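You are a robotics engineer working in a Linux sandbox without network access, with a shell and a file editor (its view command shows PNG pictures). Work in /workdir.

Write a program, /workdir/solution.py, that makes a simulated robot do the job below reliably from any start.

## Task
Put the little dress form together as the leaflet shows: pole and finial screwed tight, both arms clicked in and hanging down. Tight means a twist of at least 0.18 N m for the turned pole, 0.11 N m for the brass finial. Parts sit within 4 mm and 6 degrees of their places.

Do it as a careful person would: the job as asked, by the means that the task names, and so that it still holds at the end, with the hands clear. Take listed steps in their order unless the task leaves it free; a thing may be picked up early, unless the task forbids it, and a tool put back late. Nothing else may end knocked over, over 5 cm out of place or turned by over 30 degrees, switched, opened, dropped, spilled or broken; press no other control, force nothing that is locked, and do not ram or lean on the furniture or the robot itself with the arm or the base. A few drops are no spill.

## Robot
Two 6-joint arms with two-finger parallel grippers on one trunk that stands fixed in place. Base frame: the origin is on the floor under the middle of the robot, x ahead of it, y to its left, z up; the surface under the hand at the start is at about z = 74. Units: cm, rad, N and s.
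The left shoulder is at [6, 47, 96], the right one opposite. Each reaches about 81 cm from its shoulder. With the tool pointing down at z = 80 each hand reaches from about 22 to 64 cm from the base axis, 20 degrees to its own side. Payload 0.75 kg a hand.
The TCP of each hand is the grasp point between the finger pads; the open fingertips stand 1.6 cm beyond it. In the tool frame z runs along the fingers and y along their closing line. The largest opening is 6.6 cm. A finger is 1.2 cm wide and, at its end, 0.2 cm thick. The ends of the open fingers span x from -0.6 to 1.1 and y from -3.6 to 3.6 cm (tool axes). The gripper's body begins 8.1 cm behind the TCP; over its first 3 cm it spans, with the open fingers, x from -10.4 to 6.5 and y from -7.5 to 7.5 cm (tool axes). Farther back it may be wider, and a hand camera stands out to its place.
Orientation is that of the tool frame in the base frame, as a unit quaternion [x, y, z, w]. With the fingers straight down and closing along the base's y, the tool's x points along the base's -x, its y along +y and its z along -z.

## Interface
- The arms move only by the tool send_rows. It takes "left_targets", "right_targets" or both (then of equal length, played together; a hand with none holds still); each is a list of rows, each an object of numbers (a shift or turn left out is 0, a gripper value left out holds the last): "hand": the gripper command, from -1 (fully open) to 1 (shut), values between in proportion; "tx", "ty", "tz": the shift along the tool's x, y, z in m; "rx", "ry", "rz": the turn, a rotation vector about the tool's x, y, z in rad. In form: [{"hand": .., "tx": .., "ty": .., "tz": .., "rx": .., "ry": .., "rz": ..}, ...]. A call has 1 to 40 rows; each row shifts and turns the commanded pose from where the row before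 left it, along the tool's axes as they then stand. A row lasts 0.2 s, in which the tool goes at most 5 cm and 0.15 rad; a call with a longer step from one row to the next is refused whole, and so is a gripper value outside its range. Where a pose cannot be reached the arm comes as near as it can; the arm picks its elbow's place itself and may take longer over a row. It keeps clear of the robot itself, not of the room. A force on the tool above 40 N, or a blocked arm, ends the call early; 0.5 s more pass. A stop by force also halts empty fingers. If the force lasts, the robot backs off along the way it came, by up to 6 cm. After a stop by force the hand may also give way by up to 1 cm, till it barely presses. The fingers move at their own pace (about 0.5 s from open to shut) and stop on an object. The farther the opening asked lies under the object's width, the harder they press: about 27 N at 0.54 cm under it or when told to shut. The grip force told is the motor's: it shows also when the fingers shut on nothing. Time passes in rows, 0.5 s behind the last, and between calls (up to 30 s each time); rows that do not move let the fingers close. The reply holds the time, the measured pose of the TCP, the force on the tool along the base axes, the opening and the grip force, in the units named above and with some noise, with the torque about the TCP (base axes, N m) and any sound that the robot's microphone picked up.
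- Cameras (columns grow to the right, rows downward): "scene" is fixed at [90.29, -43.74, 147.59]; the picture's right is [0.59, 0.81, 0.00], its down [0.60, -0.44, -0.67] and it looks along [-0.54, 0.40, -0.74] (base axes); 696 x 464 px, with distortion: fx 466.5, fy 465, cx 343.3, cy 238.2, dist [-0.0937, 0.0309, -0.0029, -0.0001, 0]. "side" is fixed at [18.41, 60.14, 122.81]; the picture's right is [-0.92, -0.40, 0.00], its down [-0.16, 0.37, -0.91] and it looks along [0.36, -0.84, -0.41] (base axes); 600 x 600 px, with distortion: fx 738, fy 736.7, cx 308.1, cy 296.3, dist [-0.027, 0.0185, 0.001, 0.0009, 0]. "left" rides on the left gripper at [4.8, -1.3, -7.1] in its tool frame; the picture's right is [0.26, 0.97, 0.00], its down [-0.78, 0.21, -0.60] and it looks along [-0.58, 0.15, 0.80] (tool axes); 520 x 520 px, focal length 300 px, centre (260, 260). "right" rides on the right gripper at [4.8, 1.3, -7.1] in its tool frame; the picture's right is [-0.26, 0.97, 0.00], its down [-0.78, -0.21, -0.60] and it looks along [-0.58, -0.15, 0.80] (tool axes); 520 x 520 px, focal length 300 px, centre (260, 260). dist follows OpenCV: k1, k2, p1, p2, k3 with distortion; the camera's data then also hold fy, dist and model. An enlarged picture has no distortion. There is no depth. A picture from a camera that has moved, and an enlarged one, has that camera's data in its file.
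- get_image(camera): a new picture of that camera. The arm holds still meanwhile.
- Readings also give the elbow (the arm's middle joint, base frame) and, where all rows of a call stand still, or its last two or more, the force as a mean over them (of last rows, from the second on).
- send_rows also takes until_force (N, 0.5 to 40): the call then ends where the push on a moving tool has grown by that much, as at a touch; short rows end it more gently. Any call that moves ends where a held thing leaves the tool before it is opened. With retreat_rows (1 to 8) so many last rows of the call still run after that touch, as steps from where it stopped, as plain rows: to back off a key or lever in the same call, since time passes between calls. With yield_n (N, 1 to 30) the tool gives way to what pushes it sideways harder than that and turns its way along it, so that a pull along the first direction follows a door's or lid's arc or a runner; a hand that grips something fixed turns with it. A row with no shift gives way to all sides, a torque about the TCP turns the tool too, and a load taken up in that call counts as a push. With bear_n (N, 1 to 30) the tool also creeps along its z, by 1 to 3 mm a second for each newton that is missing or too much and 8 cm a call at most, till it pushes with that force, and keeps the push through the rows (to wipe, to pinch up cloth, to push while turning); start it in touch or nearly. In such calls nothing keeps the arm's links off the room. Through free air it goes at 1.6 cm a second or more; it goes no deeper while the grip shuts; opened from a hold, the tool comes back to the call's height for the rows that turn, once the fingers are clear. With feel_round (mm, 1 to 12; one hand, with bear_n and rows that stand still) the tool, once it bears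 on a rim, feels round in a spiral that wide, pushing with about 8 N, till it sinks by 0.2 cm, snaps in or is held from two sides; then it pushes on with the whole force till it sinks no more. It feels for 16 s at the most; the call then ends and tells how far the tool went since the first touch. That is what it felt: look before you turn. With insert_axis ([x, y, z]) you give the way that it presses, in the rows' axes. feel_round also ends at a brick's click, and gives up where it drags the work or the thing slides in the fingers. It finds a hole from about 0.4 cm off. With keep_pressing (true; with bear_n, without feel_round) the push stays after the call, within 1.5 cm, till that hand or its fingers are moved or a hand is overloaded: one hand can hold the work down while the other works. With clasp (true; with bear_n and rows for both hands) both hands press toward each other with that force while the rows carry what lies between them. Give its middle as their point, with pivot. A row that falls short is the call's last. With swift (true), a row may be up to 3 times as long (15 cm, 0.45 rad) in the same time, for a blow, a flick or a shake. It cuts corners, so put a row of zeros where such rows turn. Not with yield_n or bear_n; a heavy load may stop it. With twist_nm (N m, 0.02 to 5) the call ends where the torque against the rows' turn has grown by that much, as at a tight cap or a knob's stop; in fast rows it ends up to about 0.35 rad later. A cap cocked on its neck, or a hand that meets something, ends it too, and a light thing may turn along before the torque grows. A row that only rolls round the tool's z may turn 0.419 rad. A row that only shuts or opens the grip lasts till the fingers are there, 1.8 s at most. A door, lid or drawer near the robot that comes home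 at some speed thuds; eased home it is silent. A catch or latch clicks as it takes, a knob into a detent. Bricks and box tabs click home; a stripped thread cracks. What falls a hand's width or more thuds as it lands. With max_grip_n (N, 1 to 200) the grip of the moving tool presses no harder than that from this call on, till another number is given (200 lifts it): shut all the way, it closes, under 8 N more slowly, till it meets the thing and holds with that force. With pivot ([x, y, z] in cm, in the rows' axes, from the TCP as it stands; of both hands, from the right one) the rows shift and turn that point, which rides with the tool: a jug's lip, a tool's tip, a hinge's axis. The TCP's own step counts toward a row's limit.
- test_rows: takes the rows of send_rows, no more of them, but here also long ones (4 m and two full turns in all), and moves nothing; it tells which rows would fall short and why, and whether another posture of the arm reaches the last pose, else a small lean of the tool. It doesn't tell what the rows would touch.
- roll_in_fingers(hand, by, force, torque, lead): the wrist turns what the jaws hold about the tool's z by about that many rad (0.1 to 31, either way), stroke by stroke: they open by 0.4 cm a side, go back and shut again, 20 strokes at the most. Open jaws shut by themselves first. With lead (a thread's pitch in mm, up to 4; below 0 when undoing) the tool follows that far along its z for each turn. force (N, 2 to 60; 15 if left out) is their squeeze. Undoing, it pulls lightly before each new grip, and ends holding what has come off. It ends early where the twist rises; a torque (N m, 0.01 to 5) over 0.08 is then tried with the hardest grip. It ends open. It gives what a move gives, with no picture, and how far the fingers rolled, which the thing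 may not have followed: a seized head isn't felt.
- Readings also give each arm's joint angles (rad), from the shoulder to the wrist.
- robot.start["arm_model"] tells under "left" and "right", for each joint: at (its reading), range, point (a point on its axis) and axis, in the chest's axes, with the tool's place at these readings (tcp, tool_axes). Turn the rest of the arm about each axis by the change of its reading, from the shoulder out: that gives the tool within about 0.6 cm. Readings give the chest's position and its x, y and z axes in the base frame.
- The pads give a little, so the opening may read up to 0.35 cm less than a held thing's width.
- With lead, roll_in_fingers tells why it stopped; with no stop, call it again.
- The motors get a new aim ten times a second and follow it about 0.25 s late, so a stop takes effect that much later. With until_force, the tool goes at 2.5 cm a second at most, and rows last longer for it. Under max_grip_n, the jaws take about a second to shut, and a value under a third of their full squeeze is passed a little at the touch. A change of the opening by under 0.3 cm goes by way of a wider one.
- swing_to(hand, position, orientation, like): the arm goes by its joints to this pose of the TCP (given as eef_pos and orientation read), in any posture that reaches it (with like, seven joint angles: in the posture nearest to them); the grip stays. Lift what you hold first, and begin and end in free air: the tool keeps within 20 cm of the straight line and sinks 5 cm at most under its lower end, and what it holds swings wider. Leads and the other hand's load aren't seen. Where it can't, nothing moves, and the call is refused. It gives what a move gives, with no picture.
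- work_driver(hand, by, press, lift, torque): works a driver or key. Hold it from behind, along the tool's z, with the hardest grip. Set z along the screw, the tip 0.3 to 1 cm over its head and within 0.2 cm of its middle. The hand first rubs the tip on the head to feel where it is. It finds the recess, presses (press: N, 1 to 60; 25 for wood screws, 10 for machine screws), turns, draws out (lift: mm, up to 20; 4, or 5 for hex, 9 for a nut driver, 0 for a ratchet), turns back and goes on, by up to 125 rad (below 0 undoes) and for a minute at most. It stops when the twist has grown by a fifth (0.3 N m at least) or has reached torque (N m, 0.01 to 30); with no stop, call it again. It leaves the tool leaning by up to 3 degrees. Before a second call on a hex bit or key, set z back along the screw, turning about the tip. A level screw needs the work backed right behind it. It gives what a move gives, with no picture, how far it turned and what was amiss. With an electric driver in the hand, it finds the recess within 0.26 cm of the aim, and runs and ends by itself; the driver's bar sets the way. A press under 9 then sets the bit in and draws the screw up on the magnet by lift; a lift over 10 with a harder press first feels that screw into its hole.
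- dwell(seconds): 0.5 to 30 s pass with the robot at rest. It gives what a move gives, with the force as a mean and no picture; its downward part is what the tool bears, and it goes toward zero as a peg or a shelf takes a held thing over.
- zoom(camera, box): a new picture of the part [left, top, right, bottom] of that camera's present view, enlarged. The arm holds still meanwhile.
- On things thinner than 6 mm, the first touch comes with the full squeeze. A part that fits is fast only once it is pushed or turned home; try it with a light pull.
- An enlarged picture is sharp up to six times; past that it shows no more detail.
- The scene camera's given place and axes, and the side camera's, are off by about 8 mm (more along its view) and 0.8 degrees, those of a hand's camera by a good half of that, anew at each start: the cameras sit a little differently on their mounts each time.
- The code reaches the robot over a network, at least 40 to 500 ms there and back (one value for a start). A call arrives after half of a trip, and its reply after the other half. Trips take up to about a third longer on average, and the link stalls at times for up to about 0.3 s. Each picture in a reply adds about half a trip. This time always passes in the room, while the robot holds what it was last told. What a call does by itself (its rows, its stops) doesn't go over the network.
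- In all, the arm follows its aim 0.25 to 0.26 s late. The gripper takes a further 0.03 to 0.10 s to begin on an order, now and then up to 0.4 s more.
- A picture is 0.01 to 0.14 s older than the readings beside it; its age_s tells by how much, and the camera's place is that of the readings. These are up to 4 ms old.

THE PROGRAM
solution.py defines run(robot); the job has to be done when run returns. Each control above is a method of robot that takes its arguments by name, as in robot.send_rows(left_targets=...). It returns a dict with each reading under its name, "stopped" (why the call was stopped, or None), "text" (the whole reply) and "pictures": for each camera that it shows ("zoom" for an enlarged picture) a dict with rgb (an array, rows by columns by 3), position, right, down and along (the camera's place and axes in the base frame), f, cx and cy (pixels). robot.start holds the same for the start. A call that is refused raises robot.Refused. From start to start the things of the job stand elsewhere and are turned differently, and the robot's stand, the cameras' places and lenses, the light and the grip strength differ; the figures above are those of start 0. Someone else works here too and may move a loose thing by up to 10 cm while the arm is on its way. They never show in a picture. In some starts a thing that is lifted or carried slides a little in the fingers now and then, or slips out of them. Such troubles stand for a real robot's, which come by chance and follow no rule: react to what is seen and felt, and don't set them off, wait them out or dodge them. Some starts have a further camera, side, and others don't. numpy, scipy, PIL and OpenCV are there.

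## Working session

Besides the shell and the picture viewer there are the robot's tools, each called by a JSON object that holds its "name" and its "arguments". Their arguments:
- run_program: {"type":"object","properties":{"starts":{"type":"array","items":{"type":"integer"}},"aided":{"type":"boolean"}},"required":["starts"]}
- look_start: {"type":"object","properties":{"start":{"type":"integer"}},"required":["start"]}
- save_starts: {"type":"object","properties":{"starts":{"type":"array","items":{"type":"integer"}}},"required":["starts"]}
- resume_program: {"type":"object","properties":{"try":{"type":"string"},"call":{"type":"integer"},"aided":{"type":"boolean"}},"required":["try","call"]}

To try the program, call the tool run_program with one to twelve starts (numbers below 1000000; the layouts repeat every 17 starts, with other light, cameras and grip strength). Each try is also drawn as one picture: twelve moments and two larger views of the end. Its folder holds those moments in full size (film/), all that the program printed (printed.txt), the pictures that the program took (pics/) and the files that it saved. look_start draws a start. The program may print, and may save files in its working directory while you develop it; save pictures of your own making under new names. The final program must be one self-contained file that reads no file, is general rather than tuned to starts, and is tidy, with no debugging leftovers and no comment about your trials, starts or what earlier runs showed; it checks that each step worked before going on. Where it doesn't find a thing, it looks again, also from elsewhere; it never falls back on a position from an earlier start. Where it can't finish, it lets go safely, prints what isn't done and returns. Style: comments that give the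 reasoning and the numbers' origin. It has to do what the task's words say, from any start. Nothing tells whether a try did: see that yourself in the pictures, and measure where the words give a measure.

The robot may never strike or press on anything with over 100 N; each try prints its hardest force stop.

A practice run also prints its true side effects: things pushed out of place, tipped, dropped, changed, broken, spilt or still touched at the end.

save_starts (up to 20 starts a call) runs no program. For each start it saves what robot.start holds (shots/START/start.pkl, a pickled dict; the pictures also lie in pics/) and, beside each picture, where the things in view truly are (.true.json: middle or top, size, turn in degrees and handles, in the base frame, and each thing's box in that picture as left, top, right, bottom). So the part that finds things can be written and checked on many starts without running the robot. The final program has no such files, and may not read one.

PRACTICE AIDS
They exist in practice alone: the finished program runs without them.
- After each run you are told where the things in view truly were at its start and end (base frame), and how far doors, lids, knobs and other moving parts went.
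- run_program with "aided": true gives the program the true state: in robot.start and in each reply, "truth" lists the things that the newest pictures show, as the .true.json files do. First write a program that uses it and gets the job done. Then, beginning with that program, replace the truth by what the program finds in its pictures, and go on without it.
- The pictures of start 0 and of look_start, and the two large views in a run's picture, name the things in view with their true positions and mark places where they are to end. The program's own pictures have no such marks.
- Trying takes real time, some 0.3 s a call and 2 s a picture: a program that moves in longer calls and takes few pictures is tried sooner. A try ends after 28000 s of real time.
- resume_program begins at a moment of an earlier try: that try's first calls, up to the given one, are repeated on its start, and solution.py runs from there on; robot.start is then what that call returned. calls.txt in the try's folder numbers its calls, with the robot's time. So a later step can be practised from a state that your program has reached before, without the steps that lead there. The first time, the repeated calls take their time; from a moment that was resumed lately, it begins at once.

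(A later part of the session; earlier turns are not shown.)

```bash
cd /workdir; cat src/60_room.py
```

```text
# ---------------------------------------------------------------------------------------------
# The room: parts, what the arms have to keep clear of, and ways through it
# ---------------------------------------------------------------------------------------------
def skin_points(solids, gap=0.7):
    """Points all over the solids, about gap apart."""
    points = []
    for solid in solids:
        rows = np.arange(len(solid.z))
        for k in np.interp(np.linspace(0, solid.run[-1], int(solid.run[-1] / gap) + 2), solid.run, rows):
            count = max(1, int(2 * np.pi * np.interp(k, rows, solid.radius[:, 0]) / gap + 0.99))
            ring = solid.surface(np.full(count, k), np.arange(count) * 2 * np.pi / count)[0]
            points.append(carry(solid.pose, ring))
    return np.concatenate(points)


def hull_of(points):
    """A coarse convex solid round the points: their extremes in 26 directions."""
    directions = np.array([d for d in itertools.product((-1, 0, 1), repeat=3) if any(d)])
    return Block(points[np.unique((points @ directions.T).argmax(0))])


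def to_segments(points, a, b):
    """Distances (n, k) of k points from n segments."""
    along = b - a
    t = np.clip(((points - a[:, None]) * along[:, None]).sum(2) / (along * along).sum(1)[:, None], 0, 1)
    return np.linalg.norm(points - a[:, None] - t[..., None] * along[:, None], axis=2)


class Part(Body):
    def __init__(self, belief, name, solids, heavy=False):
        super().__init__(belief, None, np.eye(4), np.zeros(6))
        self.name, self.solids, self.heavy, self.known, self.lost = name, solids, heavy, False, False
        self.points = skin_points(solids)
        self.hull = hull_of(self.points)
        self.middle = (self.points.min(0) + self.points.max(0)) / 2
        self.size = np.linalg.norm(self.points - self.middle, axis=1).max()
        self.girth = np.median(np.ptp(self.points, axis=0)) / 2

    @property
    def centre(self):
        return carry(self.pose, self.middle)

    @property
    def corners(self):
        return carry(self.pose, self.hull.corners)

    @property
    def stuffed(self):
        return self.solids[0].colour == "linen"

    def rests(self):
        """The poses in which the part is laid out, about the table's origin, without their twins."""
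        if self.solids is ARM:
            # It lies with its peg level; the thick end lifts its axis by 0.022.
            rest = frame(UP * 0.99, about(1, np.pi / 2 - 0.022) @ about(2, np.pi / 2))
            rest = shifted(rest, -carry(rest @ ARM[0].pose, ARM[0].middle) * [1, 1, 0])
            return [frame(R=about(2, yaw)) @ rest for yaw in np.arange(45) * 8 * DEG]
        return [frame(R=about(2, yaw)) for yaw in np.arange(9 if self.stuffed else 1) * 20 * DEG]

    def falls(self):
        """The same for a part that has fallen: a flat one upside down, a long one on its side,
        with its top sunk by the angle at which two of its rims touch the table."""
        sunk = {"turned pole": 4, "brass finial": -10, "linen torso": 3}.get(self.name, 90)
        fall = frame(R=about(1, (90 + sunk) * DEG) @ about(2, np.pi / 2))
        body = self.solids[0]
        fall = shifted(fall, -np.r_[carry(fall, body.middle)[:2], carry(fall, self.points)[:, 2].min()])
        return [frame(R=about(2, yaw)) @ fall for yaw in np.arange(1 if sunk == 90 else 45) * 8 * DEG]

    @property
    def wrong_way_up(self):
        return self.pose[2, 0] > np.sin(15 * DEG) if self.solids is ARM else self.pose[2, 2] < -0.7

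    def lose(self):
        self.put(None, self.pose, np.zeros(6))
        self.known, self.lost = False, True

    def spun(self, pose, angle):
        """The pose after a turn about the part's length."""
        return pose @ self.solids[0].pose @ frame(R=about(2, angle)) @ inverse(self.solids[0].pose)

    def twins(self, pose):
        """A stuffed part looks much the same after half a turn about its length."""
        return [pose, self.spun(pose, np.pi)] if self.stuffed else [pose]

    def loosen_spin(self, sd):
        twist = twist_between(self.local, self.spun(self.local, 0.01)) * 100 * sd * self.stuffed
        self.belief.covariance[np.ix_(self.slot, self.slot)] += np.outer(twist, twist)

    def tipped(self, tools, ends):
        """Whether these tool poses tip a heavy part so far that it would swivel in the fingers."""
        up = ends[0, 2, :3]
        limit = max(12 * DEG, angle_between(up, ends[1, 2, :3]) + 12 * DEG)
        return self.heavy and (tools[:, 2, :3] @ up).min() < np.cos(limit)

    def unsettle(self):
        """Allow for all the ways in which it can have moved: between the pads, on the table, or
        within the play of the stud that it sits on, and with all that is under it."""
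        if isinstance(self.parent, Linkage):
            self.belief.loosen(self.slot, [0.7, 0.03, 0.7, 0.01, 0.2, 0.02])
        elif self.parent is None:
            self.belief.loosen(self.slot, [0.4, 0.4, 0, 0, 0, 0.08])
        else:
            self.belief.loosen(self.slot, [0.03, 0.03, 0.1, 0.1 if self.solids is ARM else 0.008, 0.008, 0.06])
            self.parent.unsettle()
        if self.solids is not ARM or not isinstance(self.parent, Part):
            self.loosen_spin(0.25)

    @property
    def root(self):
        return self.parent.root if isinstance(self.parent, Part) else self

    def rides_on(self, other):
        node = self
        while isinstance(node, Body) and node is not other:
            node = node.parent
        return node is other


class Room:
    """Knows where things are, and plans the arms' ways between them."""
    LINK = 3.8  # radius of the arms' links
    CELL = 0.5  # of the table's map

    def __init__(self, hands, parts):
        self.hands, self.parts = hands, parts
        self.cells = grid(*BENCH, self.CELL)
        self.bare, self.clutter = np.zeros(len(self.cells), bool), np.zeros((0, 3))
        self.reaches = np.array([[52.0, 0]])  # (x, y) as far out as the table is known to be open

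    @property
    def floor(self):
        """Travel stays above the cotton reels, and above the torso's height while that is not found."""
        return TABLE_Z + (3 if all(p.known for p in self.parts if p.solids is TORSO) else 22)

    def leaflet_x(self, y):
        """The leaflet stands behind all parts, askew by a few degrees at the most."""
        return (self.reaches[:, 0] - 0.15 * np.abs(np.asarray(y)[..., None] - self.reaches[:, 1])).max(-1)

    def as_image(self, cells):
        return cells.reshape(-1, int(np.ptp(BENCH[:, 1]) / self.CELL)).astype(np.uint8)

    def pixels(self, points):
        return (points[..., 1::-1] - BENCH[0, ::-1]) / self.CELL

    def covered(self, parts, margin=0.0):
        """The table's map, marked where these parts stand."""
        image = self.as_image(np.zeros(len(self.cells)))
        for part in parts:
            cv2.fillConvexPoly(image, cv2.convexHull(np.rint(self.pixels(part.corners)).astype(np.int32)), 1)
        return cv2.distanceTransform(1 - image, cv2.DIST_L2, 5) * self.CELL <= margin

    def map_table(self, searches):
        """Find the bare table, what stands on it besides the parts, and the leaflet's foot line."""
        shown, plain = np.zeros((2, len(self.cells)))
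        for search in searches:
            search.refresh()
            seen = search.view.shows(self.cells, search.robot_screens() + self.part_screens([]))
            shown += seen
            plain += seen & pick(search.plain, search.view.project(self.cells))
        # Tall things hide what lies behind them, so a third of the views is enough.
        under_parts = self.covered(self.parts, 1.6)
        bare = cv2.morphologyEx(self.as_image(plain > shown / 3) | under_parts, cv2.MORPH_OPEN, np.ones((5, 5)))
        bare = cv2.morphologyEx(bare, cv2.MORPH_CLOSE, np.ones((3, 3)))
        islands = cv2.connectedComponents(bare, connectivity=4)[1]
        self.bare = np.isin(islands, islands[under_parts & (bare > 0)])
        outline = cv2.fillConvexPoly(0 * bare, cv2.convexHull(cv2.findNonZero(self.bare.astype(np.uint8))), 1)
        things = (cv2.erode(outline, np.ones((7, 7))) > 0) & ~self.bare & (self.as_image(shown > 0) > 0)
        things[1::2] = things[:, 1::2] = False
        # Bobbins and reels are all taken to be as high as the reels, 4.4 cm.
        self.clutter = np.vstack([self.cells[things.ravel()] + UP * z for z in (1.5, 4.4)])
        centres = np.array([p.centre for p in self.parts])
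        column, row = np.rint(self.pixels(centres)).astype(int).T
        beyond = np.pad(self.bare[row.max():, column.min():column.max()], ((0, 1), (0, 0)))
        foot_line = centres[:, 0].max() + np.median(beyond.argmin(0)) * self.CELL
        self.reaches = np.array([(max(p.corners[:, 0].max() + 1, foot_line), p.centre[1]) for p in self.parts])

    def space(self, points, but):
        """How far points over the table are from its rim and from all that stands on it."""
        free = self.bare & ~self.covered([p for p in self.parts if p.known and p not in but])
        distance = cv2.distanceTransform(np.pad(free, 1).astype(np.uint8), cv2.DIST_L2, 5) * self.CELL
        return pick(distance, self.pixels(points) + 1)

    def other(self, hand):
        return next(h for h in self.hands if h is not hand)

    def part_screens(self, but):
        return [(p.pose, p.solids) for p in self.parts if p.known and p not in but]

    def screens(self, camera, but=()):
        """All that can hide something from the camera, as (pose, solids) pairs."""
        screens = self.part_screens(but)
        for hand in self.hands:
            if hand in but:
                continue
            palm, *fingers = hand.solids()
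            screens += fingers
            if hand.camera is not camera:
                _, elbow, wrist, _ = chain(hand.shoulder, hand.joints + hand.linkage.errors[:6])
                screens += [palm] + [(frame(a, turn_between(UP, unit(b - a))), [LINK_BLOCK])
                                     for a, b in ((wrist, elbow), (elbow, hand.shoulder))]
        return screens

    def furniture(self, points, floor):
        """Distance from the table, the robot's own plate and the leaflet, which leans back."""
        x, y, z = np.moveaxis(points, -1, 0)
        plate = np.maximum(x - 19, z - 83.5)
        leaflet = np.maximum(0.9 * (self.leaflet_x(y) + 0.45 * (z - TABLE_Z) - x), z - TABLE_Z - 27)
        return np.minimum(z - floor, np.minimum(plate, leaflet))

    def obstacles(self, hand, but):
        """Points with radii: the parts, the clutter and the other arm."""
        points = [self.clutter] + [carry(p.pose, p.points) for p in self.parts
                                   if p.known and p not in but and not p.rides_on(hand.linkage)]
        radii = [np.zeros(sum(map(len, points)))]
        other = self.other(hand)
        if other not in but:
            _, elbow, wrist, _ = chain(other.shoulder, other.joints + other.linkage.errors[:6])
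            links = np.vstack([np.linspace(other.shoulder, elbow, 12), np.linspace(elbow, wrist, 12)])
            shell = np.vstack([carry(pose, s.shell) for pose, solids in other.solids() for s in solids])
            points += [links, shell]
            radii += [np.full(len(links), self.LINK + 1), np.full(len(shell), 0.5)]
        return np.vstack(points), np.concatenate(radii)

    def clearance(self, hand, postures, gap=None, load=None, but=(), floor=TABLE_Z, enough=5.0):
        """For each posture, how far the arm stays from all else, up to `enough`. `load` is a
        list of (part, its pose in the tool); what the hand holds now, if left out."""
        postures = np.atleast_2d(postures)
        tools = hand.linkage.tool(postures)
        _, elbows, wrists, _ = chain(hand.shoulder, postures + hand.linkage.errors[:6])
        if load is None:
            load = [(p, inverse(hand.pose) @ p.pose) for p in self.parts if p.rides_on(hand.linkage)]
        pieces = [(pose, s) for pose, solids in hand.solids(np.eye(4), gap) for s in solids]
        pieces += [(pose, part.hull) for part, pose in load]
        corners = np.vstack([carry(pose, s.corners) for pose, s in pieces])
        corners = np.einsum("nij,kj->nki", tools[:, :3, :3], corners) + tools[:, None, :3, 3]
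        links = np.linspace(elbows, wrists, 4).swapaxes(0, 1)
        clear = np.minimum(self.furniture(corners, floor).min(1), self.furniture(links, floor).min(1) - self.LINK)
        clear = np.minimum(clear, enough)
        points, radii = self.obstacles(hand, [*but, *(part for part, _ in load)])
        if len(points):
            clear = np.minimum(clear, (to_segments(points, elbows, wrists) - radii).min(1) - self.LINK)
            local = np.einsum("nki,nij->nkj", points - tools[:, None, :3, 3], tools[:, :3, :3])
            for pose, solid in pieces:
                box_of = carry(pose, solid.corners)
                pad = enough + radii[:, None]
                i, k = np.nonzero(((local > box_of.min(0) - pad) & (local < box_of.max(0) + pad)).all(2))
                np.minimum.at(clear, i, solid.distance(carry(inverse(pose), local[i, k])) - radii[k])
        return clear

    def raised(self, hand, q, height):
        """A posture with the tool higher up, drawn in and tipped outward as far as that takes."""
        pose = hand.linkage.tool(q)
        outward = level(heading(pose[:3, 3] - hand.shoulder))
        for inward, tip in [(0, 0), (0.3, 0.015), (0.6, 0.03), (0.9, 0.045)]:
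            twist = height * np.r_[UP - inward * outward, tip * np.cross(outward, UP)]
            for higher in hand.postures(nudged(pose, twist)):
                if np.abs(higher - q).max() < 0.6 + 0.04 * height:
                    return higher
        return None

    def plan(self, hand, goal, gap=None, margin=2.5):
        """Waypoints to goal. Near either end the way may be as tight as that end is."""
        start, floor = hand.joints, self.floor
        gap = max(hand.gap, gap or 0)
        ends = hand.linkage.tool(np.array([start, goal]))
        at_ends = self.clearance(hand, [start, goal], gap, floor=floor)

        def free(a, b):
            line = np.linspace(a, b, int(np.abs((b - a) * [60, 60, 45, 20, 20, 12]).sum() / 2.5) + 2)
            tools = hand.linkage.tool(line)
            away = (np.linalg.norm(tools[:, None, :3, 3] - ends[:, :3, 3], axis=2)
                    + 3 * np.linalg.norm(tools[:, None, :3, :3] - ends[:, :3, :3], axis=(2, 3)))
            needed = np.minimum(margin, (at_ends - 0.3 + 0.15 * away).min(1))
            if a[4] * b[4] < 0:  # the swing through the straight wrist wants more room
                needed[np.abs(line[:, 4]) < hand.STRAIGHT] *= 2
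            if roomy(line[1:]).min() < min(roomy(start), 0):
                return False
            if hand.held is not None:
                stalls = hand.held.solids is FOOT and b[1] < a[1] - 0.01 and strain(line).max() > hand.strength + 0.3
                if stalls or hand.held.tipped(tools, ends):
                    return False
            return all((self.clearance(hand, line[i::4], gap, floor=floor, enough=needed.max()) >= needed[i::4]).all()
                       for i in range(min(4, len(line))))

        def free_back(a, b):
            return free(b, a)

        if free(start, goal):
            return [goal]
        outs, ins = [start], [goal]
        for height in (4, 9, 15, 22, 30):
            for ladder, joins in ((outs, free), (ins, free_back)):
                higher = self.raised(hand, ladder[0], height)
                if higher is not None and joins(ladder[-1], higher):
                    ladder.append(higher)
                    for i, j in itertools.product(range(len(outs)), range(len(ins))):
                        if (outs[i] is higher or ins[j] is higher) and free(outs[i], ins[j]):
                            return self.shortened(outs[:i + 1] + ins[j::-1], free)
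        # Two trees of random postures grow toward each other.
        random, trees = np.random.default_rng(0), [[outs[:i + 1] for i in range(len(outs))],
                                                   [ins[:i + 1] for i in range(len(ins))]]
        for attempt in range(150):
            q = np.clip((start + goal) / 2 + [0, -0.4, 0, 0, 0, 0] + random.normal(size=6) * 0.45,
                        JOINT_LOW + [0.1, 0.1, 0.5, 0.1, 0.1, 0.1], JOINT_HIGH - 0.1)
            q[4] = np.copysign(max(abs(q[4]), hand.STRAIGHT), q[4])
            joined = []
            for tree, joins in zip(trees, (free, free_back)):
                branch = min(tree, key=lambda b: np.abs(b[-1] - q).sum())
                if joins(branch[-1], q):
                    tree.append(branch + [q])
                    joined.append(branch)
            if len(joined) == 2:
                return self.shortened(joined[0] + [q] + joined[1][::-1], free)
        raise Trouble(f"no free way for the {hand.side} arm")

    @staticmethod
    def shortened(way, free):
        short = [way[0]]
        for i in range(1, len(way) - 1):
            if not free(short[-1], way[i + 1]):
                short.append(way[i])
        return short[1:] + way[-1:]

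    def go(self, hand, goal, gap=None):
        hand.travel(self.plan(hand, goal, gap), 3.5 if hand.held is None else 2.5, gap)


LINK_BLOCK = box((-3, 3), (-3, 3), (-3, FOREARM + 3))
```

```bash
cd /workdir; cat src/70_sight.py
```

```text
# ---------------------------------------------------------------------------------------------
# Sight: aiming a camera, and feeding what it shows to the belief
# ---------------------------------------------------------------------------------------------
FOUND_PRIOR = np.diag([0.25, 0.25, 0.1, 0.015, 0.015, 0.1]) ** 2  # of a guess from a search


class Sight:
    def __init__(self, robot, belief, room):
        self.robot, self.belief, self.room = robot, belief, room
        self.fixed = [Camera(belief, None, camera_pose(picture), [0.8] * 3 + [0.012] * 3, name, robot)
                      for name, picture in robot.start["pictures"].items() if name not in SHOULDER]

    def snap(self, camera, points=None, border=0.0):
        """A new picture, enlarged to the points and `border` cm round them if they are given."""
        lens, name, box_ = camera.preview(), camera.name, None
        if points is not None:
            pixel = np.clip(lens.project(points), 0, lens.size)
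            border = border * lens.focal / np.linalg.norm(np.mean(points, 0) - lens.eye)
            # Enlarged pictures keep the camera's proportions, and are sharp up to six times.
            part = max(((np.ptp(pixel, axis=0) + 2 * border) / lens.size).max(), 1 / 6)
            if part < 0.85:
                half = lens.size * part / 2
                middle = np.clip((pixel.min(0) + pixel.max(0)) / 2, half, lens.size - half)
                box_ = [int(round(v)) for v in np.r_[middle - half, middle + half]]
        if box_ is None:
            picture = self.robot.get_image(camera=name)["pictures"][name]
        else:
            picture = self.robot.zoom(camera=name, box=box_)["pictures"]["zoom"]
        for hand in self.room.hands:
            if hand.camera is camera:
                hand.locate(camera_pose(picture) @ inverse(hand.mount), hand.joints, 0.01)
        view = View(picture)
        view.camera, view.pose = camera, camera.pose
        view.joints = None if camera.parent is None else camera.parent.joints
        return view

    def relative(self, part, node):
        """How the part's pose, seen from a camera or another node, depends on the state."""
        point = part.pose[:3, 3]
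        return part.sensitivity(point) - node.sensitivity(point)

    def doubt(self, part, node, point=None):
        """The largest standard deviation of where a point of the part is, seen from node."""
        point = part.centre if point is None else point
        spread = self.belief.spread(part.sensitivity(point) - node.sensitivity(point))
        return np.sqrt(np.linalg.eigvalsh(spread[:3, :3])[-1])

    def fit(self, view, part):
        return Fit(view, part.solids, part.pose, self.belief.spread(self.relative(part, view.camera)),
                   self.room.screens(view.camera, [part]))

    def best_spin(self, view, part):
        """A fit finds a stuffed part's turn about its length only from within 0.1 rad or so.
        Where that is less certain, this tries one after the other for the most edges matched."""
        prior = self.belief.spread(self.relative(part, view.camera))
        spin = np.r_[0, 0, 0, (part.pose @ part.solids[0].pose)[:3, 2]]
        sd = np.sqrt(spin @ prior @ spin)
        if not part.stuffed or sd < 0.12:
            return 0.0
        prior = prior - np.outer(prior @ spin, prior @ spin) / (sd ** 2 + 0.08 ** 2)
        screens, steps = self.room.screens(view.camera, [part]), min(int(2.8 * sd / 0.2), 15)

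        def merit(angle):
            pose = part.spun(part.pose, angle)
            if angle and carry(pose, part.points)[:, 2].min() < TABLE_Z - 0.4:
                return -np.inf
            fit = Fit(view, part.solids, pose, prior, screens)
            return fit.count * (fit.support - 0.55) - 1.5 * (angle / sd) ** 2

        return max(np.arange(-steps, steps + 1) * 0.2, key=merit)

    def take_in(self, view, part, fit):
        """A whole fit may be off by 0.2 mm and 4 mrad, and its size tells the distance to 0.4 %."""
        along = np.r_[(part.pose[:3, 3] - view.eye) * 0.004, 0, 0, 0]
        slop = np.diag([0.02] * 3 + [0.004] * 3) ** 2 + np.outer(along, along)
        fade = np.linalg.inv(np.eye(6) + fit.information @ slop)
        self.belief.update(self.relative(part, view.camera), fade @ fit.information, fade @ fit.evidence)
        view.pose = view.camera.pose

    def measure(self, view, part):
        """True if the part shows where it is believed to be, False if not, None if it is hidden."""
        middle = view.project(part.centre)
        reach = part.size * view.focal / np.linalg.norm(part.centre - view.eye)
        if (middle < -reach).any() or (middle > view.size + reach).any() or \
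                (part.centre - view.eye) @ view.pose[:3, 2] < 2:
            return None
        view.pose, before = view.camera.pose, part.local
        part.local = part.spun(before, self.best_spin(view, part))
        fit = self.fit(view, part)
        verdict = bool(fit.support >= 0.62 and fit.surprise <= 35) if fit.count >= (20 if fit.share > 0.25 else 60) else None
        # Where the search was wide, a partial match may well be something else.
        if verdict and self.doubt(part, view.camera) > 0.3 * part.girth and (fit.share < 0.7 or fit.support < 0.75):
            verdict = None
        if verdict:
            self.take_in(view, part, fit)
        else:
            part.local = before
        return verdict

    def measure_all(self, view, first=()):
        """Fit every known part. Large, hard and well-known ones go first and steady the others.
        If most of those then fail, the first match was a false one and is taken back."""
        parts = sorted((p for p in self.room.parts if p.known),
                       key=lambda p: self.doubt(p, view.camera) / p.girth * (1 + 2 * p.stuffed) - 0.02 * (p in first))
        saved, loose = self.belief.save(), {p: self.doubt(p, view.camera) > 0.4 for p in parts}
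        for _ in range(3):
            seen = {part: self.measure(view, part) for part in parts}
            shown = [part for part in parts if seen[part]]
            if not shown or not loose[shown[0]] or list(seen.values()).count(False) <= len(shown):
                return seen | {p: self.measure(view, p) for p in first if shown and p.known and seen[p] is None}
            self.belief.restore(saved)
            parts.append(parts.pop(parts.index(shown[0])))
        return dict.fromkeys(parts)

    def look(self, camera, *parts, points=None):
        """Take a picture of these parts, or of these points on them, and tell which showed.
        Those that are not quite in their places are sought round about."""
        if points is None:
            points = np.vstack([p.corners for p in parts])
        view = self.snap(camera, points, 0.6 + 2.5 * max(self.doubt(p, camera) for p in parts))
        before, roots = self.belief.save(), [p.root for p in parts]
        seen = self.measure_all(view, parts)
        astray = [p for p in seen if seen[p] is False and p.root in roots]
        if astray:
            after = self.belief.save()
            self.belief.restore(before)
            for part in astray:
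                if not any(p is not part and p.rides_on(part) for p in astray):
                    part.unsettle()
            again = self.measure_all(view, parts)
            if sum(map(bool, again.values())) > sum(map(bool, seen.values())):
                seen = again
            else:
                self.belief.restore(after)
        return [seen.get(part) for part in parts]

    def scan(self, camera, points=None):
        """Take a wide view, measure the known parts in it and make it ready for searching."""
        view = self.snap(camera, points, 2)
        seen = self.measure_all(view)
        search = Search(view, self.room.screens(camera, self.room.parts))
        search.seen = seen
        return search

    def judge(self, part, pose, searches):
        """(weight of evidence, mean edge support, mean colour match, fitted pose) over the views."""
        rows, screens = [], self.room.part_screens([part])
        for search in searches:
            hiding = search.robot_screens() + screens
            if search.view.shows(carry(pose, part.hull.corners), hiding).mean() > 0.3:
                fit = Fit(search.view, part.solids, pose, FOUND_PRIOR, hiding)
                if fit.share > 0.4 and fit.count >= 15:
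                    rows.append([fit.share, fit.edges.px_per_cm, fit.support, search.colour_match(part.solids, fit.pose, hiding),
                                 *fit.twist * [1, 1, 0, 0, 0, 1]])
        if not rows:
            return 0, 0, 0, pose
        rows = np.array(rows)
        support, tint, *twist = np.average(rows[:, 2:], 0, rows[:, 0] * np.minimum(rows[:, 1], 16))
        return rows[:, 0].sum(), support, tint, nudged(pose, np.array(twist))

    def find(self, part, searches, evidence=1.6, sweep=True):
        """Search the views for a loose part. What one of them suggests must hold up in all."""
        others = [p for p in self.room.parts if p.known and not p.rides_on(part)]
        candidates = [(1, part.pose)] if part.known else []
        ways = [part.rests()] + [part.falls()] * (part.lost and part.solids not in (ARM, FOOT, COLLAR))
        for search in searches:
            search.refresh()
        for search in searches[:6 * sweep]:
            for guess in itertools.chain(*(search.guesses(part.solids, rests, [p.corners for p in others])
                                           for rests in ways)):
                _, support, tint, pose = self.judge(part, guess, [search])
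                points = carry(pose, part.points)
                if support > 0.55 and tint > 0.3 and \
                        all(p.hull.distance(carry(inverse(p.pose), points)).min() > -0.3 for p in others):
                    candidates.append((support, pose))
        twins = [twin for pose in distinct(candidates, 5) for twin in part.twins(pose)]
        for keep in (3, 1):
            verdicts = [self.judge(part, pose, searches) for pose in twins]
            verdicts = sorted((v for v in verdicts if v[0] >= evidence), key=lambda v: -v[1] - 0.6 * v[2])[:keep]
            twins = [v[3] for v in verdicts]
        if not verdicts:
            return False
        _, support, tint, pose = verdicts[0]
        if support < (0.62 if part.stuffed else 0.76) or support + 0.6 * tint < 1.0:
            return False
        sinking, tilting = (0.02, 0.015) if part.solids is ARM else (0.02, 0.001) if abs(pose[2, 2]) > 0.9 else (0.3, 0.04)
        part.put(None, pose, [0.8, 0.8, sinking, tilting, tilting, 0.06])
        part.known = True
        return True

    def viewpoints(self, hand, target, distances, rolls=(0,)):
        """(posture, direction from target to camera, distance) that put target a little above
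        the picture's middle, where the fingers are not."""
        mount = hand.camera.local
        ray = mount[:3, :3] @ unit([0, -0.22, 1])
        across = unit(np.array([0, 1, 0]) - ray * ray[1])
        in_tool = np.c_[np.cross(across, ray), across, ray]
        outward = heading(target - hand.shoulder)
        for azimuth, elevation, distance, roll in itertools.product(
                outward + np.arange(-120, 121, 20) * DEG, np.arange(12, 90, 12) * DEG, distances, rolls):
            axes = tool_axes(azimuth, np.pi / 2 - elevation, roll)
            R = axes @ in_tool.T
            for q in hand.postures(frame(target - distance * axes[:, 2] - R @ mount[:3, 3], R)):
                yield q, -axes[:, 2], distance

    def aim(self, hand, points, distance, dislike, rolls=(0,), but=(), part=None):
        """Move to the least disliked viewpoint that shows most of the points. It is disliked the
        more, the less it shows of the edges of `part`."""
        points = np.atleast_2d(points)
        viewpoints = self.viewpoints(hand, points.mean(0), distance * np.array([1, 1.3, 1.7]), rolls)
        queue = sorted((dislike(direction) + 0.8 * np.log(far / distance) + 0.06 * np.abs(q - hand.joints).sum()
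                        + 0.15 * abs(q[3]) + 0.3 * (q[4] < 0), False, tuple(q)) for q, direction, far in viewpoints)
        screens, ways_tried = self.room.screens(hand.camera, [hand, *but]), 0
        while queue and ways_tried < 4:
            cost, checked, q = heapq.heappop(queue)
            if checked:
                try:
                    way = self.room.plan(hand, np.array(q), OPEN)
                except Trouble:
                    ways_tried += 1
                    continue
                hand.travel(way, gap=OPEN)
                return True
            view = hand.camera.preview(hand.linkage.tool(np.array(q)) @ hand.camera.local)
            if view.shows(points, screens).mean() >= 0.7 and \
                    self.room.clearance(hand, q, OPEN, floor=self.room.floor - 0.5, enough=3.5)[0] >= 3:
                if part is not None:
                    hiding = self.room.screens(hand.camera, [hand, part])
                    cost += 6 * max(0.5 - Edges(view, part.solids, part.pose, hiding, 2).share, 0)
                heapq.heappush(queue, (cost, True, q))
        return False


def from_about(azimuth, elevation):
    """A dislike for viewpoints: their angle from this direction, as seen from the target."""
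    wish = level(azimuth) * np.cos(elevation) + UP * np.sin(elevation)
    return lambda direction: 1.5 * angle_between(direction, wish)
```

```bash
cd /workdir; cat src/80_skills.py src/82_survey.py
```

```text
# ---------------------------------------------------------------------------------------------
# Handling: picking parts up and putting them down
# ---------------------------------------------------------------------------------------------
# Where each part is held: height on its axis, width there, and how far beyond the TCP.
HOLDS = {"iron foot": (3.2, 0.58, 0.8), "pin dish": (0.85, 5.57, 1.0), "turned pole": (3.8, 2.6, 1.0),
         "brass collar": (0.75, 3.0, 1.0), "linen torso": (19.3, 2.7, 0.9), "neck cap": (0.7, 3.06, 1.0),
         "brass finial": (1.9, 2.4, 0.5), "padded arm": (-3.0, 2.0, 0.9)}
# To be shifted only, a padded arm is held at its balance point, or lower if that is out of reach.
ARM_HOLDS = [(-6, 1.8, 0.9), (-9, 1.6, 0.9), (-12, 1.4, 0.9)]
YAWS = np.arange(24) * 15 * DEG


class Grasp:
    """The tool's pose in a part's frame, and the postures to take and to leave the part."""

    def __init__(self, local, width, cost):
        self.local, self.width, self.cost = local, width, cost
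        self.gap = min(width + 2.2, OPEN)


Move = namedtuple("Move", "cost hand grasp goal taking leaving")
# seat: the part's final pose in the base's frame; out: the way off it, in the same frame;
# entry: how far out the tip meets the mouth; mouth: where they meet, in the base's frame;
# loose: how far out a threaded part comes to rest before it is turned.
Mate = namedtuple("Mate", "base seat out entry mouth loose")
PEG = 0.98


def stacked(base, seat, top, loose=0.0):
    """The seat and the stud's top are heights on the base."""
    return Mate(base, frame(UP * seat), UP, top - seat, UP * top, loose)


def awkwardness(q):
    """The wrist is least exact when nearly straight, and a rolled forearm settles slowly."""
    return 0.3 * abs(q[3]) + 0.08 * abs(q[5]) + 3 * max(0.45 - abs(q[4]), 0) + 0.3 * (q[4] < 0) + max(0.7 - q[2], 0)


class Handler:
    def __init__(self, robot):
        robot = Link(robot)
        self.robot, self.belief = robot, Belief()
        self.hands = self.left, self.right = [Hand(robot, self.belief, side) for side in SHOULDER]
        shapes = [("iron foot", FOOT, True), ("pin dish", DISH), ("turned pole", POLE), ("brass collar", COLLAR),
                  ("linen torso", TORSO, True), ("neck cap", CAP), ("brass finial", FINIAL),
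                  ("padded arm", ARM), ("padded arm", ARM)]
        self.parts = [Part(self.belief, *shape) for shape in shapes]
        self.foot, self.dish, self.pole, self.collar, self.torso, self.cap, self.finial, *self.arms = self.parts
        self.mates = {self.dish: stacked(self.foot, 2.2, 4), self.pole: stacked(self.foot, 2.6, 4, 0.4),
                      self.collar: stacked(self.pole, 6.5, 12.6), self.torso: stacked(self.pole, 7.88, 12.6),
                      self.cap: stacked(self.torso, 20, 21.9), self.finial: stacked(self.torso, 21, 21.9, 0.46)}
        self.room = Room(self.hands, self.parts)
        self.sight = Sight(robot, self.belief, self.room)

    def socket(self, side):
        mouth = SOCKET * [side, 1, 1]
        return Mate(self.torso, frame(mouth, about(2, np.pi * (side > 0))), np.array([side, 0, 0.0]), PEG, mouth, 0.0)

    def stack(self):
        return [part for part in self.parts if part.rides_on(self.foot)]

    def grasps(self, part, pitches=range(-180, 180, 10), hold=None):
        """Ways to hold a part across its axis, the fingers leaning from it by so many degrees."""
        height, width, beyond = hold or HOLDS[part.name]
        # What lies is pinched level; a padded arm so in line with its peg, which leaves that free.
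        upward = (part.pose @ part.solids[0].pose)[2, :3]
        azimuths = YAWS if abs(upward[2]) > 0.7 else heading(upward) + np.array([0, np.pi])
        grasps = []
        for pitch, azimuth in itertools.product(pitches, azimuths):
            R = tool_axes(azimuth, pitch * DEG)
            tool = part.pose @ part.solids[0].pose @ frame(UP * height - R[:, 2] * beyond, R)
            if tool[2, 2] < 0.05:
                lowest = carry(tool, FINGERS[1].corners)[:, 2].min()
                ground = TABLE_Z + (self.mates[self.dish].seat[2, 3] if part is self.foot else 0)
                local = inverse(part.pose) @ shifted(tool, UP * max(ground + 0.22 - lowest, 0))
                if min(block.distance(carry(inverse(local), part.points)).min() for block in PALM) > 0.2:
                    lean = angle_between(tool[:3, 2], -UP)
                    cost = lean * (0.3 if part is self.torso else 1.2) + 0.2 * max(-6 - height, 0)
                    grasps.append(Grasp(local, width, cost))
        return grasps

    @staticmethod
    def stand_off(pose, part, tool):
        """How far the tool backs along its fingers till they are well clear of the part."""
        local = carry(inverse(tool) @ pose, part.points)
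        return np.clip(TIP + 2.5 - local[np.abs(local[:, 0]) < 2, 2].min(initial=0), 5, 12)

    def rate(self, hand, tools, gap, load, but):
        """(cost, postures) for running through tool poses; None if out of reach or blocked."""
        for q in sorted(hand.postures(tools[0]), key=awkwardness):
            postures = [q]
            try:
                for tool in tools[1:]:
                    postures.append(hand.posture(tool, postures[-1], 0.05))
            except Trouble:
                continue
            # The fingertips may come close to the table; nothing else should come close to anything.
            clear = self.room.clearance(hand, postures, gap, load, [*but, self.room.other(hand)], TABLE_Z - 1.5, 2).min()
            palm = carry(tools[0], np.vstack([block.corners for block in PALM]))[:, 2].min() - TABLE_Z
            clear = min(clear, palm - 0.5)
            if clear > 0.4:
                return awkwardness(q) + 0.8 * max(1.6 - clear, 0) ** 2, postures
        return None

    def run_up(self, hand, part, tool):
        """Far out, the shoulder cannot lift the iron foot. This is the shortest free way to draw
        it nearer over the table first, or None."""
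        if part is not self.foot:
            return np.zeros(3)
        outline = carry(part.pose, part.points[part.points[:, 2] < 0.5])
        for length, swing in itertools.product((0, 2, 4, 6, 9, 12), (0, 0.4, -0.4, 0.8, -0.8)):
            draw = length * level(heading(hand.shoulder - tool[:3, 3]) + swing)
            if any(strain(q) < hand.strength for q in hand.postures(shifted(tool, draw))) and \
                    (length == 0 or self.room.space(outline + np.linspace(draw, 0 * draw, 4, False)[:, None], [part]).min() > 0.8):
                return draw
        return None

    def choose(self, part, grasps, goals, approach, hands, fine=False, but=()):
        """The cheapest way to take the part to one of the goals, (cost, pose) pairs, where it
        arrives against the vector `approach`, given in the goal's axes. `fine` work there is
        unsteady with a stretched elbow."""
        quick, exact, options = {}, {}, []

        def at_least(hand, tool):
            key = hand.side, (tool.round(2) + 0).tobytes()
            if key not in quick:
                quick[key] = min(map(awkwardness, hand.postures(tool)), default=np.inf)
            return quick[key], key

        for hand, grasp in itertools.product(hands, grasps):
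            taking, take_key = at_least(hand, part.pose @ grasp.local)
            for cost, goal in goals if taking < np.inf else ():
                leaving, leave_key = at_least(hand, goal @ grasp.local)
                if leaving < np.inf:
                    options.append((grasp.cost + cost + taking + leaving, cost, hand, grasp, goal, take_key, leave_key))
        best = None
        for bound, cost, hand, grasp, goal, take_key, leave_key in sorted(options, key=lambda option: option[0]):
            if best is not None and bound >= best.cost:
                break
            if take_key not in exact:
                tool = part.pose @ grasp.local
                back, draw = self.stand_off(part.pose, part, tool), self.run_up(hand, part, tool)
                rated = draw is not None and self.rate(
                    hand, [tool, shifted(tool, draw + UP * 3), tool @ frame((0, 0, -back / 2)), tool @ frame((0, 0, -back))],
                    grasp.gap, [], [part])
                exact[take_key] = rated and (rated[0] + 0.2 * np.linalg.norm(draw), rated[1])
            if exact[take_key] and leave_key not in exact:
                tool = goal @ grasp.local
                tools = [tool, tool @ frame((0, 0, -4)), goal @ frame(approach) @ grasp.local]
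                exact[leave_key] = self.rate(hand, tools, grasp.gap, [], [part, *but])
            if exact[take_key] and exact[leave_key]:
                (taking_cost, taking), (leaving_cost, leaving) = exact[take_key], exact[leave_key]
                cost += grasp.cost + taking_cost + leaving_cost + 5 * fine * max(1.1 - leaving[-1][2], 0)
                cost += 1.5 * (part is self.foot) * max(strain(leaving[0]) - hand.strength - 2, 0)
                if best is None or cost < best.cost:
                    way = hand.linkage.tool(np.linspace(taking[1], leaving[-1], 7))
                    if not part.tipped(way, way[[0, -1]]):
                        best = Move(cost, hand, grasp, goal, taking, leaving)
        return best

    def park(self, hand):
        """Folded up in front of its own shoulder, the arm is out of the other's way."""
        posture = np.array([-0.3 * np.sign(hand.shoulder[1]), -0.45, 1.9, 0, 1.35, 0])
        if np.abs(posture - hand.joints).max() > 0.1:
            self.room.go(hand, posture)

    def go(self, hand, postures, gap=None):
        """Go to the last of the postures. The other arm gives way if it is near any of them."""
        other = self.room.other(hand)
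        if not other.shut and self.room.clearance(hand, postures, OPEN, [], self.parts, 0).min() < 4 and \
                self.room.clearance(hand, postures, OPEN, [], [*self.parts, other], 0).min() > \
                self.room.clearance(hand, postures, OPEN, [], self.parts, 0).min():
            self.park(other)
        try:
            self.room.go(hand, postures[-1], gap)
        except Trouble:
            if other.shut:
                raise
            self.park(other)
            self.room.go(hand, postures[-1], gap)

    def close_on(self, hand, part, grasp, postures):
        """Approach, look again, and close the fingers."""
        self.go(hand, postures, OPEN)
        if part.parent is None:
            part.loosen_spin(0.2)
        for back in (1.8, 0):
            if not self.sight.look(hand.camera, part)[0] and back:
                raise Trouble(f"the {part.name} is not where it was")
            tool = part.pose @ grasp.local
            if np.linalg.norm(twist_between(tool, hand.linkage.tool(postures[0]))[3:]) > 15 * DEG:
                raise Trouble(f"the {part.name} has turned")
            if back:
                hand.settle(tool @ frame((0, 0, -self.stand_off(part.pose, part, tool))), 0.3, 1)
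                hand.grip(grasp.gap)
            hand.glide(tool @ frame((0, 0, -back)))
        hand.settle(tool, 0.1, 2)
        hand.grip(0)
        if not -0.5 < hand.gap - grasp.width < 0.3:
            raise Trouble(f"the fingers closed to {hand.gap:.1f} cm on the {part.name}")

    def take(self, part, move):
        """Pick the part up. It then rides on the hand."""
        hand, grasp = move.hand, move.grasp
        self.close_on(hand, part, grasp, move.taking)
        self.attach(hand, part, grasp)
        start, end = hand.linkage.tool(np.array(move.taking[:2]))[:, :3, 3]
        lifted = shifted(hand.pose, end - start)
        if np.linalg.norm(end[:2] - start[:2]) > 1:
            hand.glide(shifted(lifted, -UP * 2.2), 0.5)
        hand.glide(lifted)
        hand.settle(lifted, 0.6, 2)
        if hand.pose[2, 3] < lifted[2, 3] - 1.5:
            hand.strength = min(hand.strength, strain(hand.joints)) - 0.5
            raise Trouble(f"the {hand.side} arm does not get the {part.name} up")

    def attach(self, hand, part, grasp):
        """The jaws centre the part between them and set it parallel to their faces."""
        doubt = self.sight.doubt(part, hand.linkage)
        in_tool = inverse(hand.pose) @ part.pose
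        axis = (in_tool @ part.solids[0].pose)[:3, 2]
        in_tool[:3, :3] = turn_between(axis, unit(axis * [1, 0, 1])) @ in_tool[:3, :3]
        in_tool[1, 3] -= carry(in_tool, grasp.local[:3, 3] + grasp.local[:3, 2])[1]
        part.put(hand.linkage, hand.pose @ in_tool, [doubt + 0.08, 0.08, doubt + 0.08, 0.02, 0.03, 0.02])
        part.loosen_spin(0.25)  # closing fingers can roll it
        hand.held = part

    def tool_for(self, hand, pose):
        """Where the tool has to be for the part that it holds to be at pose."""
        return pose @ inverse(hand.held.local)

    def let_go(self, hand, parent, pose, sd, opening=1.2):
        """Open the fingers a little and back off along them."""
        part = hand.held
        hand.grip(hand.gap + opening)
        part.put(parent, pose, sd)
        hand.held = hand.way_out = None
        self.back_off(hand, part)

    def release(self, hand, part):
        hand.grip(hand.gap + 1.6)
        self.back_off(hand, part)

    def back_off(self, hand, part):
        back = self.stand_off(part.pose, part, hand.pose)
        for share in (1, 0.7, 0.4):
            try:
                return hand.glide(hand.pose @ frame((0, 0, -back * share)), 1.5)
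            except Trouble:
                continue

    def put_down(self, part, move):
        self.go(move.hand, move.leaving)
        self.sight.look(move.hand.camera, part)
        for height in (2, 1.4, 0.9):
            move.hand.feed(self.tool_for(move.hand, shifted(move.goal, UP * height)), gain=0.7)
        self.stand(move.hand, move.goal)

    def stand(self, hand, pose):
        """Lower the held part till the table takes it, and let go."""
        part = hand.held
        hand.push(self.tool_for(hand, shifted(pose, UP * -2)), 8 if part is self.foot else 3.5)
        standing = frame(np.r_[part.pose[:2, 3], pose[2, 3]], pose[:3, :3])
        hand.relax()
        self.let_go(hand, None, standing, [0.3, 0.3, 0.01, 0.001, 0.001, 0.05], 2.2)
        part.loosen_spin(0.5 if part in self.arms else 0.15)
        self.sight.look(hand.camera, part)
# ---------------------------------------------------------------------------------------------
# Surveying: finding the parts, and learning the arms' errors from the same pictures
# ---------------------------------------------------------------------------------------------
class Surveyor(Handler):
    def view_from(self, hand, target, distance, swing=0.0, elevation=65, roll=0.0):
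        """A wide view of the table round target, from the hand's own side; a list of one or none."""
        target, other = np.r_[target[:2], TABLE_Z + 1], self.room.other(hand)
        if not other.shut:
            self.park(other)
        dislike = from_about(heading(hand.shoulder - target) + swing, elevation * DEG)
        low = [part for part in self.parts if part is not self.torso or np.linalg.norm(part.pose[:3, 3] - target) < 7]
        if hand.shut or not self.sight.aim(hand, target, distance, dislike, (roll,), low):
            return []
        return [self.sight.scan(hand.camera)]

    def wide_views(self):
        """Views of the whole bench, each from another place."""
        for hand in self.hands:
            if not hand.shut:
                self.park(hand)
        for camera in self.sight.fixed:
            yield self.sight.scan(camera, grid(BENCH[0] + [5, 12], BENCH[1] - [7, 12], 4))
        for x, swing, elevation, distance in ((41, 0, 65, 40), (50, 0.8, 50, 32), (34, -0.8, 75, 30)):
            for hand in self.hands:
                for y in np.sign(hand.shoulder[1]) * np.array([17, -10]):
                    yield from self.view_from(hand, (x, y), distance, swing, elevation)

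    def calibration_views(self, hand):
        """Rolled both ways and from three sides: that tells the joints' offsets apart."""
        middle = np.mean([p.centre for p in self.parts if p.known and not p.stuffed], 0)
        middle[1] += 4 * np.sign(hand.shoulder[1])
        for view in ((26, 0, 65, 1.3), (24, 0.7, 40), (24, -0.7, 40), (26, 0, 65, -1.3), (28, 0, 25)):
            yield from self.view_from(hand, middle, *view)

    def gather(self, parts, searches, views, least=0):
        """Take views till these parts are found."""
        while True:
            for part in parts if len(searches) >= least else ():
                if not part.known:
                    self.sight.find(part, searches[::-1])
            missing = [part.name for part in parts if not part.known]
            if not missing:
                return
            search = next(views, None)
            if search is None:
                raise Trouble(f"the {missing[0]} is nowhere to be seen")
            searches.append(search)

    def anchored(self, views):
        """Views are tied to each other by the parts that nothing else resembles."""
        for search in views:
            for part in (self.foot, self.dish, self.pole):
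                if not part.known and self.sight.find(part, [search], 0.7):
                    self.belief.loosen(part.slot, [3, 3, 0, 0, 0, 0])
                    fit = Fit(search.view, part.solids, part.pose, FOUND_PRIOR, search.robot_screens())
                    self.sight.take_in(search.view, part, fit)
                    search.seen[part] = True
            if any(search.seen.values()):
                yield search

    def survey(self):
        for hand in self.hands:
            higher = self.room.raised(hand, hand.joints, TABLE_Z + 32 - hand.pose[2, 3])
            if hand.pose[2, 3] < TABLE_Z + 30 and higher is not None:
                hand.travel([higher])
        searches, views = [], self.anchored(self.wide_views())
        standing = sorted((p for p in self.parts if p not in self.arms), key=lambda p: -p.girth)
        self.gather(standing, searches, views, len(self.sight.fixed) + 4)
        close = [search for hand in self.hands[::-1] for search in self.calibration_views(hand)]
        # The padded arms stand out little from the table, so they wait for all these views.
        searches[:0] = close
        self.gather(self.arms, searches, views)
        for arm in self.arms:
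            self.check_side(arm)
        self.room.map_table(searches)

    def check_side(self, arm):
        """Look straight down on a padded arm, to see on which side its peg is."""
        hand = min(self.hands, key=lambda h: np.linalg.norm(h.shoulder - arm.centre))
        for search in self.view_from(hand, arm.pose[:3, 3], 20, 0, 80):
            if self.sight.find(arm, [search], 0.7, sweep=False):
                arm.loosen_spin(0.6 * arm.lost)
                self.sight.measure(search.view, arm)

    def look_round(self):
        """See that the loose parts are still in their places, and search for those that are not."""
        loose = sorted((p for p in self.parts if p.parent is None), key=lambda p: -p.girth)
        searches, views = [], (search for search in self.wide_views() if any(search.seen.values()))
        for search in views:
            searches.append(search)
            verdicts = {p: [s.seen.get(p) for s in searches] for p in loose if p.known}
            if len(searches) >= 3 and all(v.count(True) + v.count(False) for v in verdicts.values()):
                break
        for part in loose:
            if part.known and not any(search.seen.get(part) for search in searches):
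                part.lose()
        lost = [arm for arm in self.arms if not arm.known]
        self.gather(loose, searches, itertools.chain(views, self.wide_views()))
        for arm in lost:
            self.check_side(arm)
```

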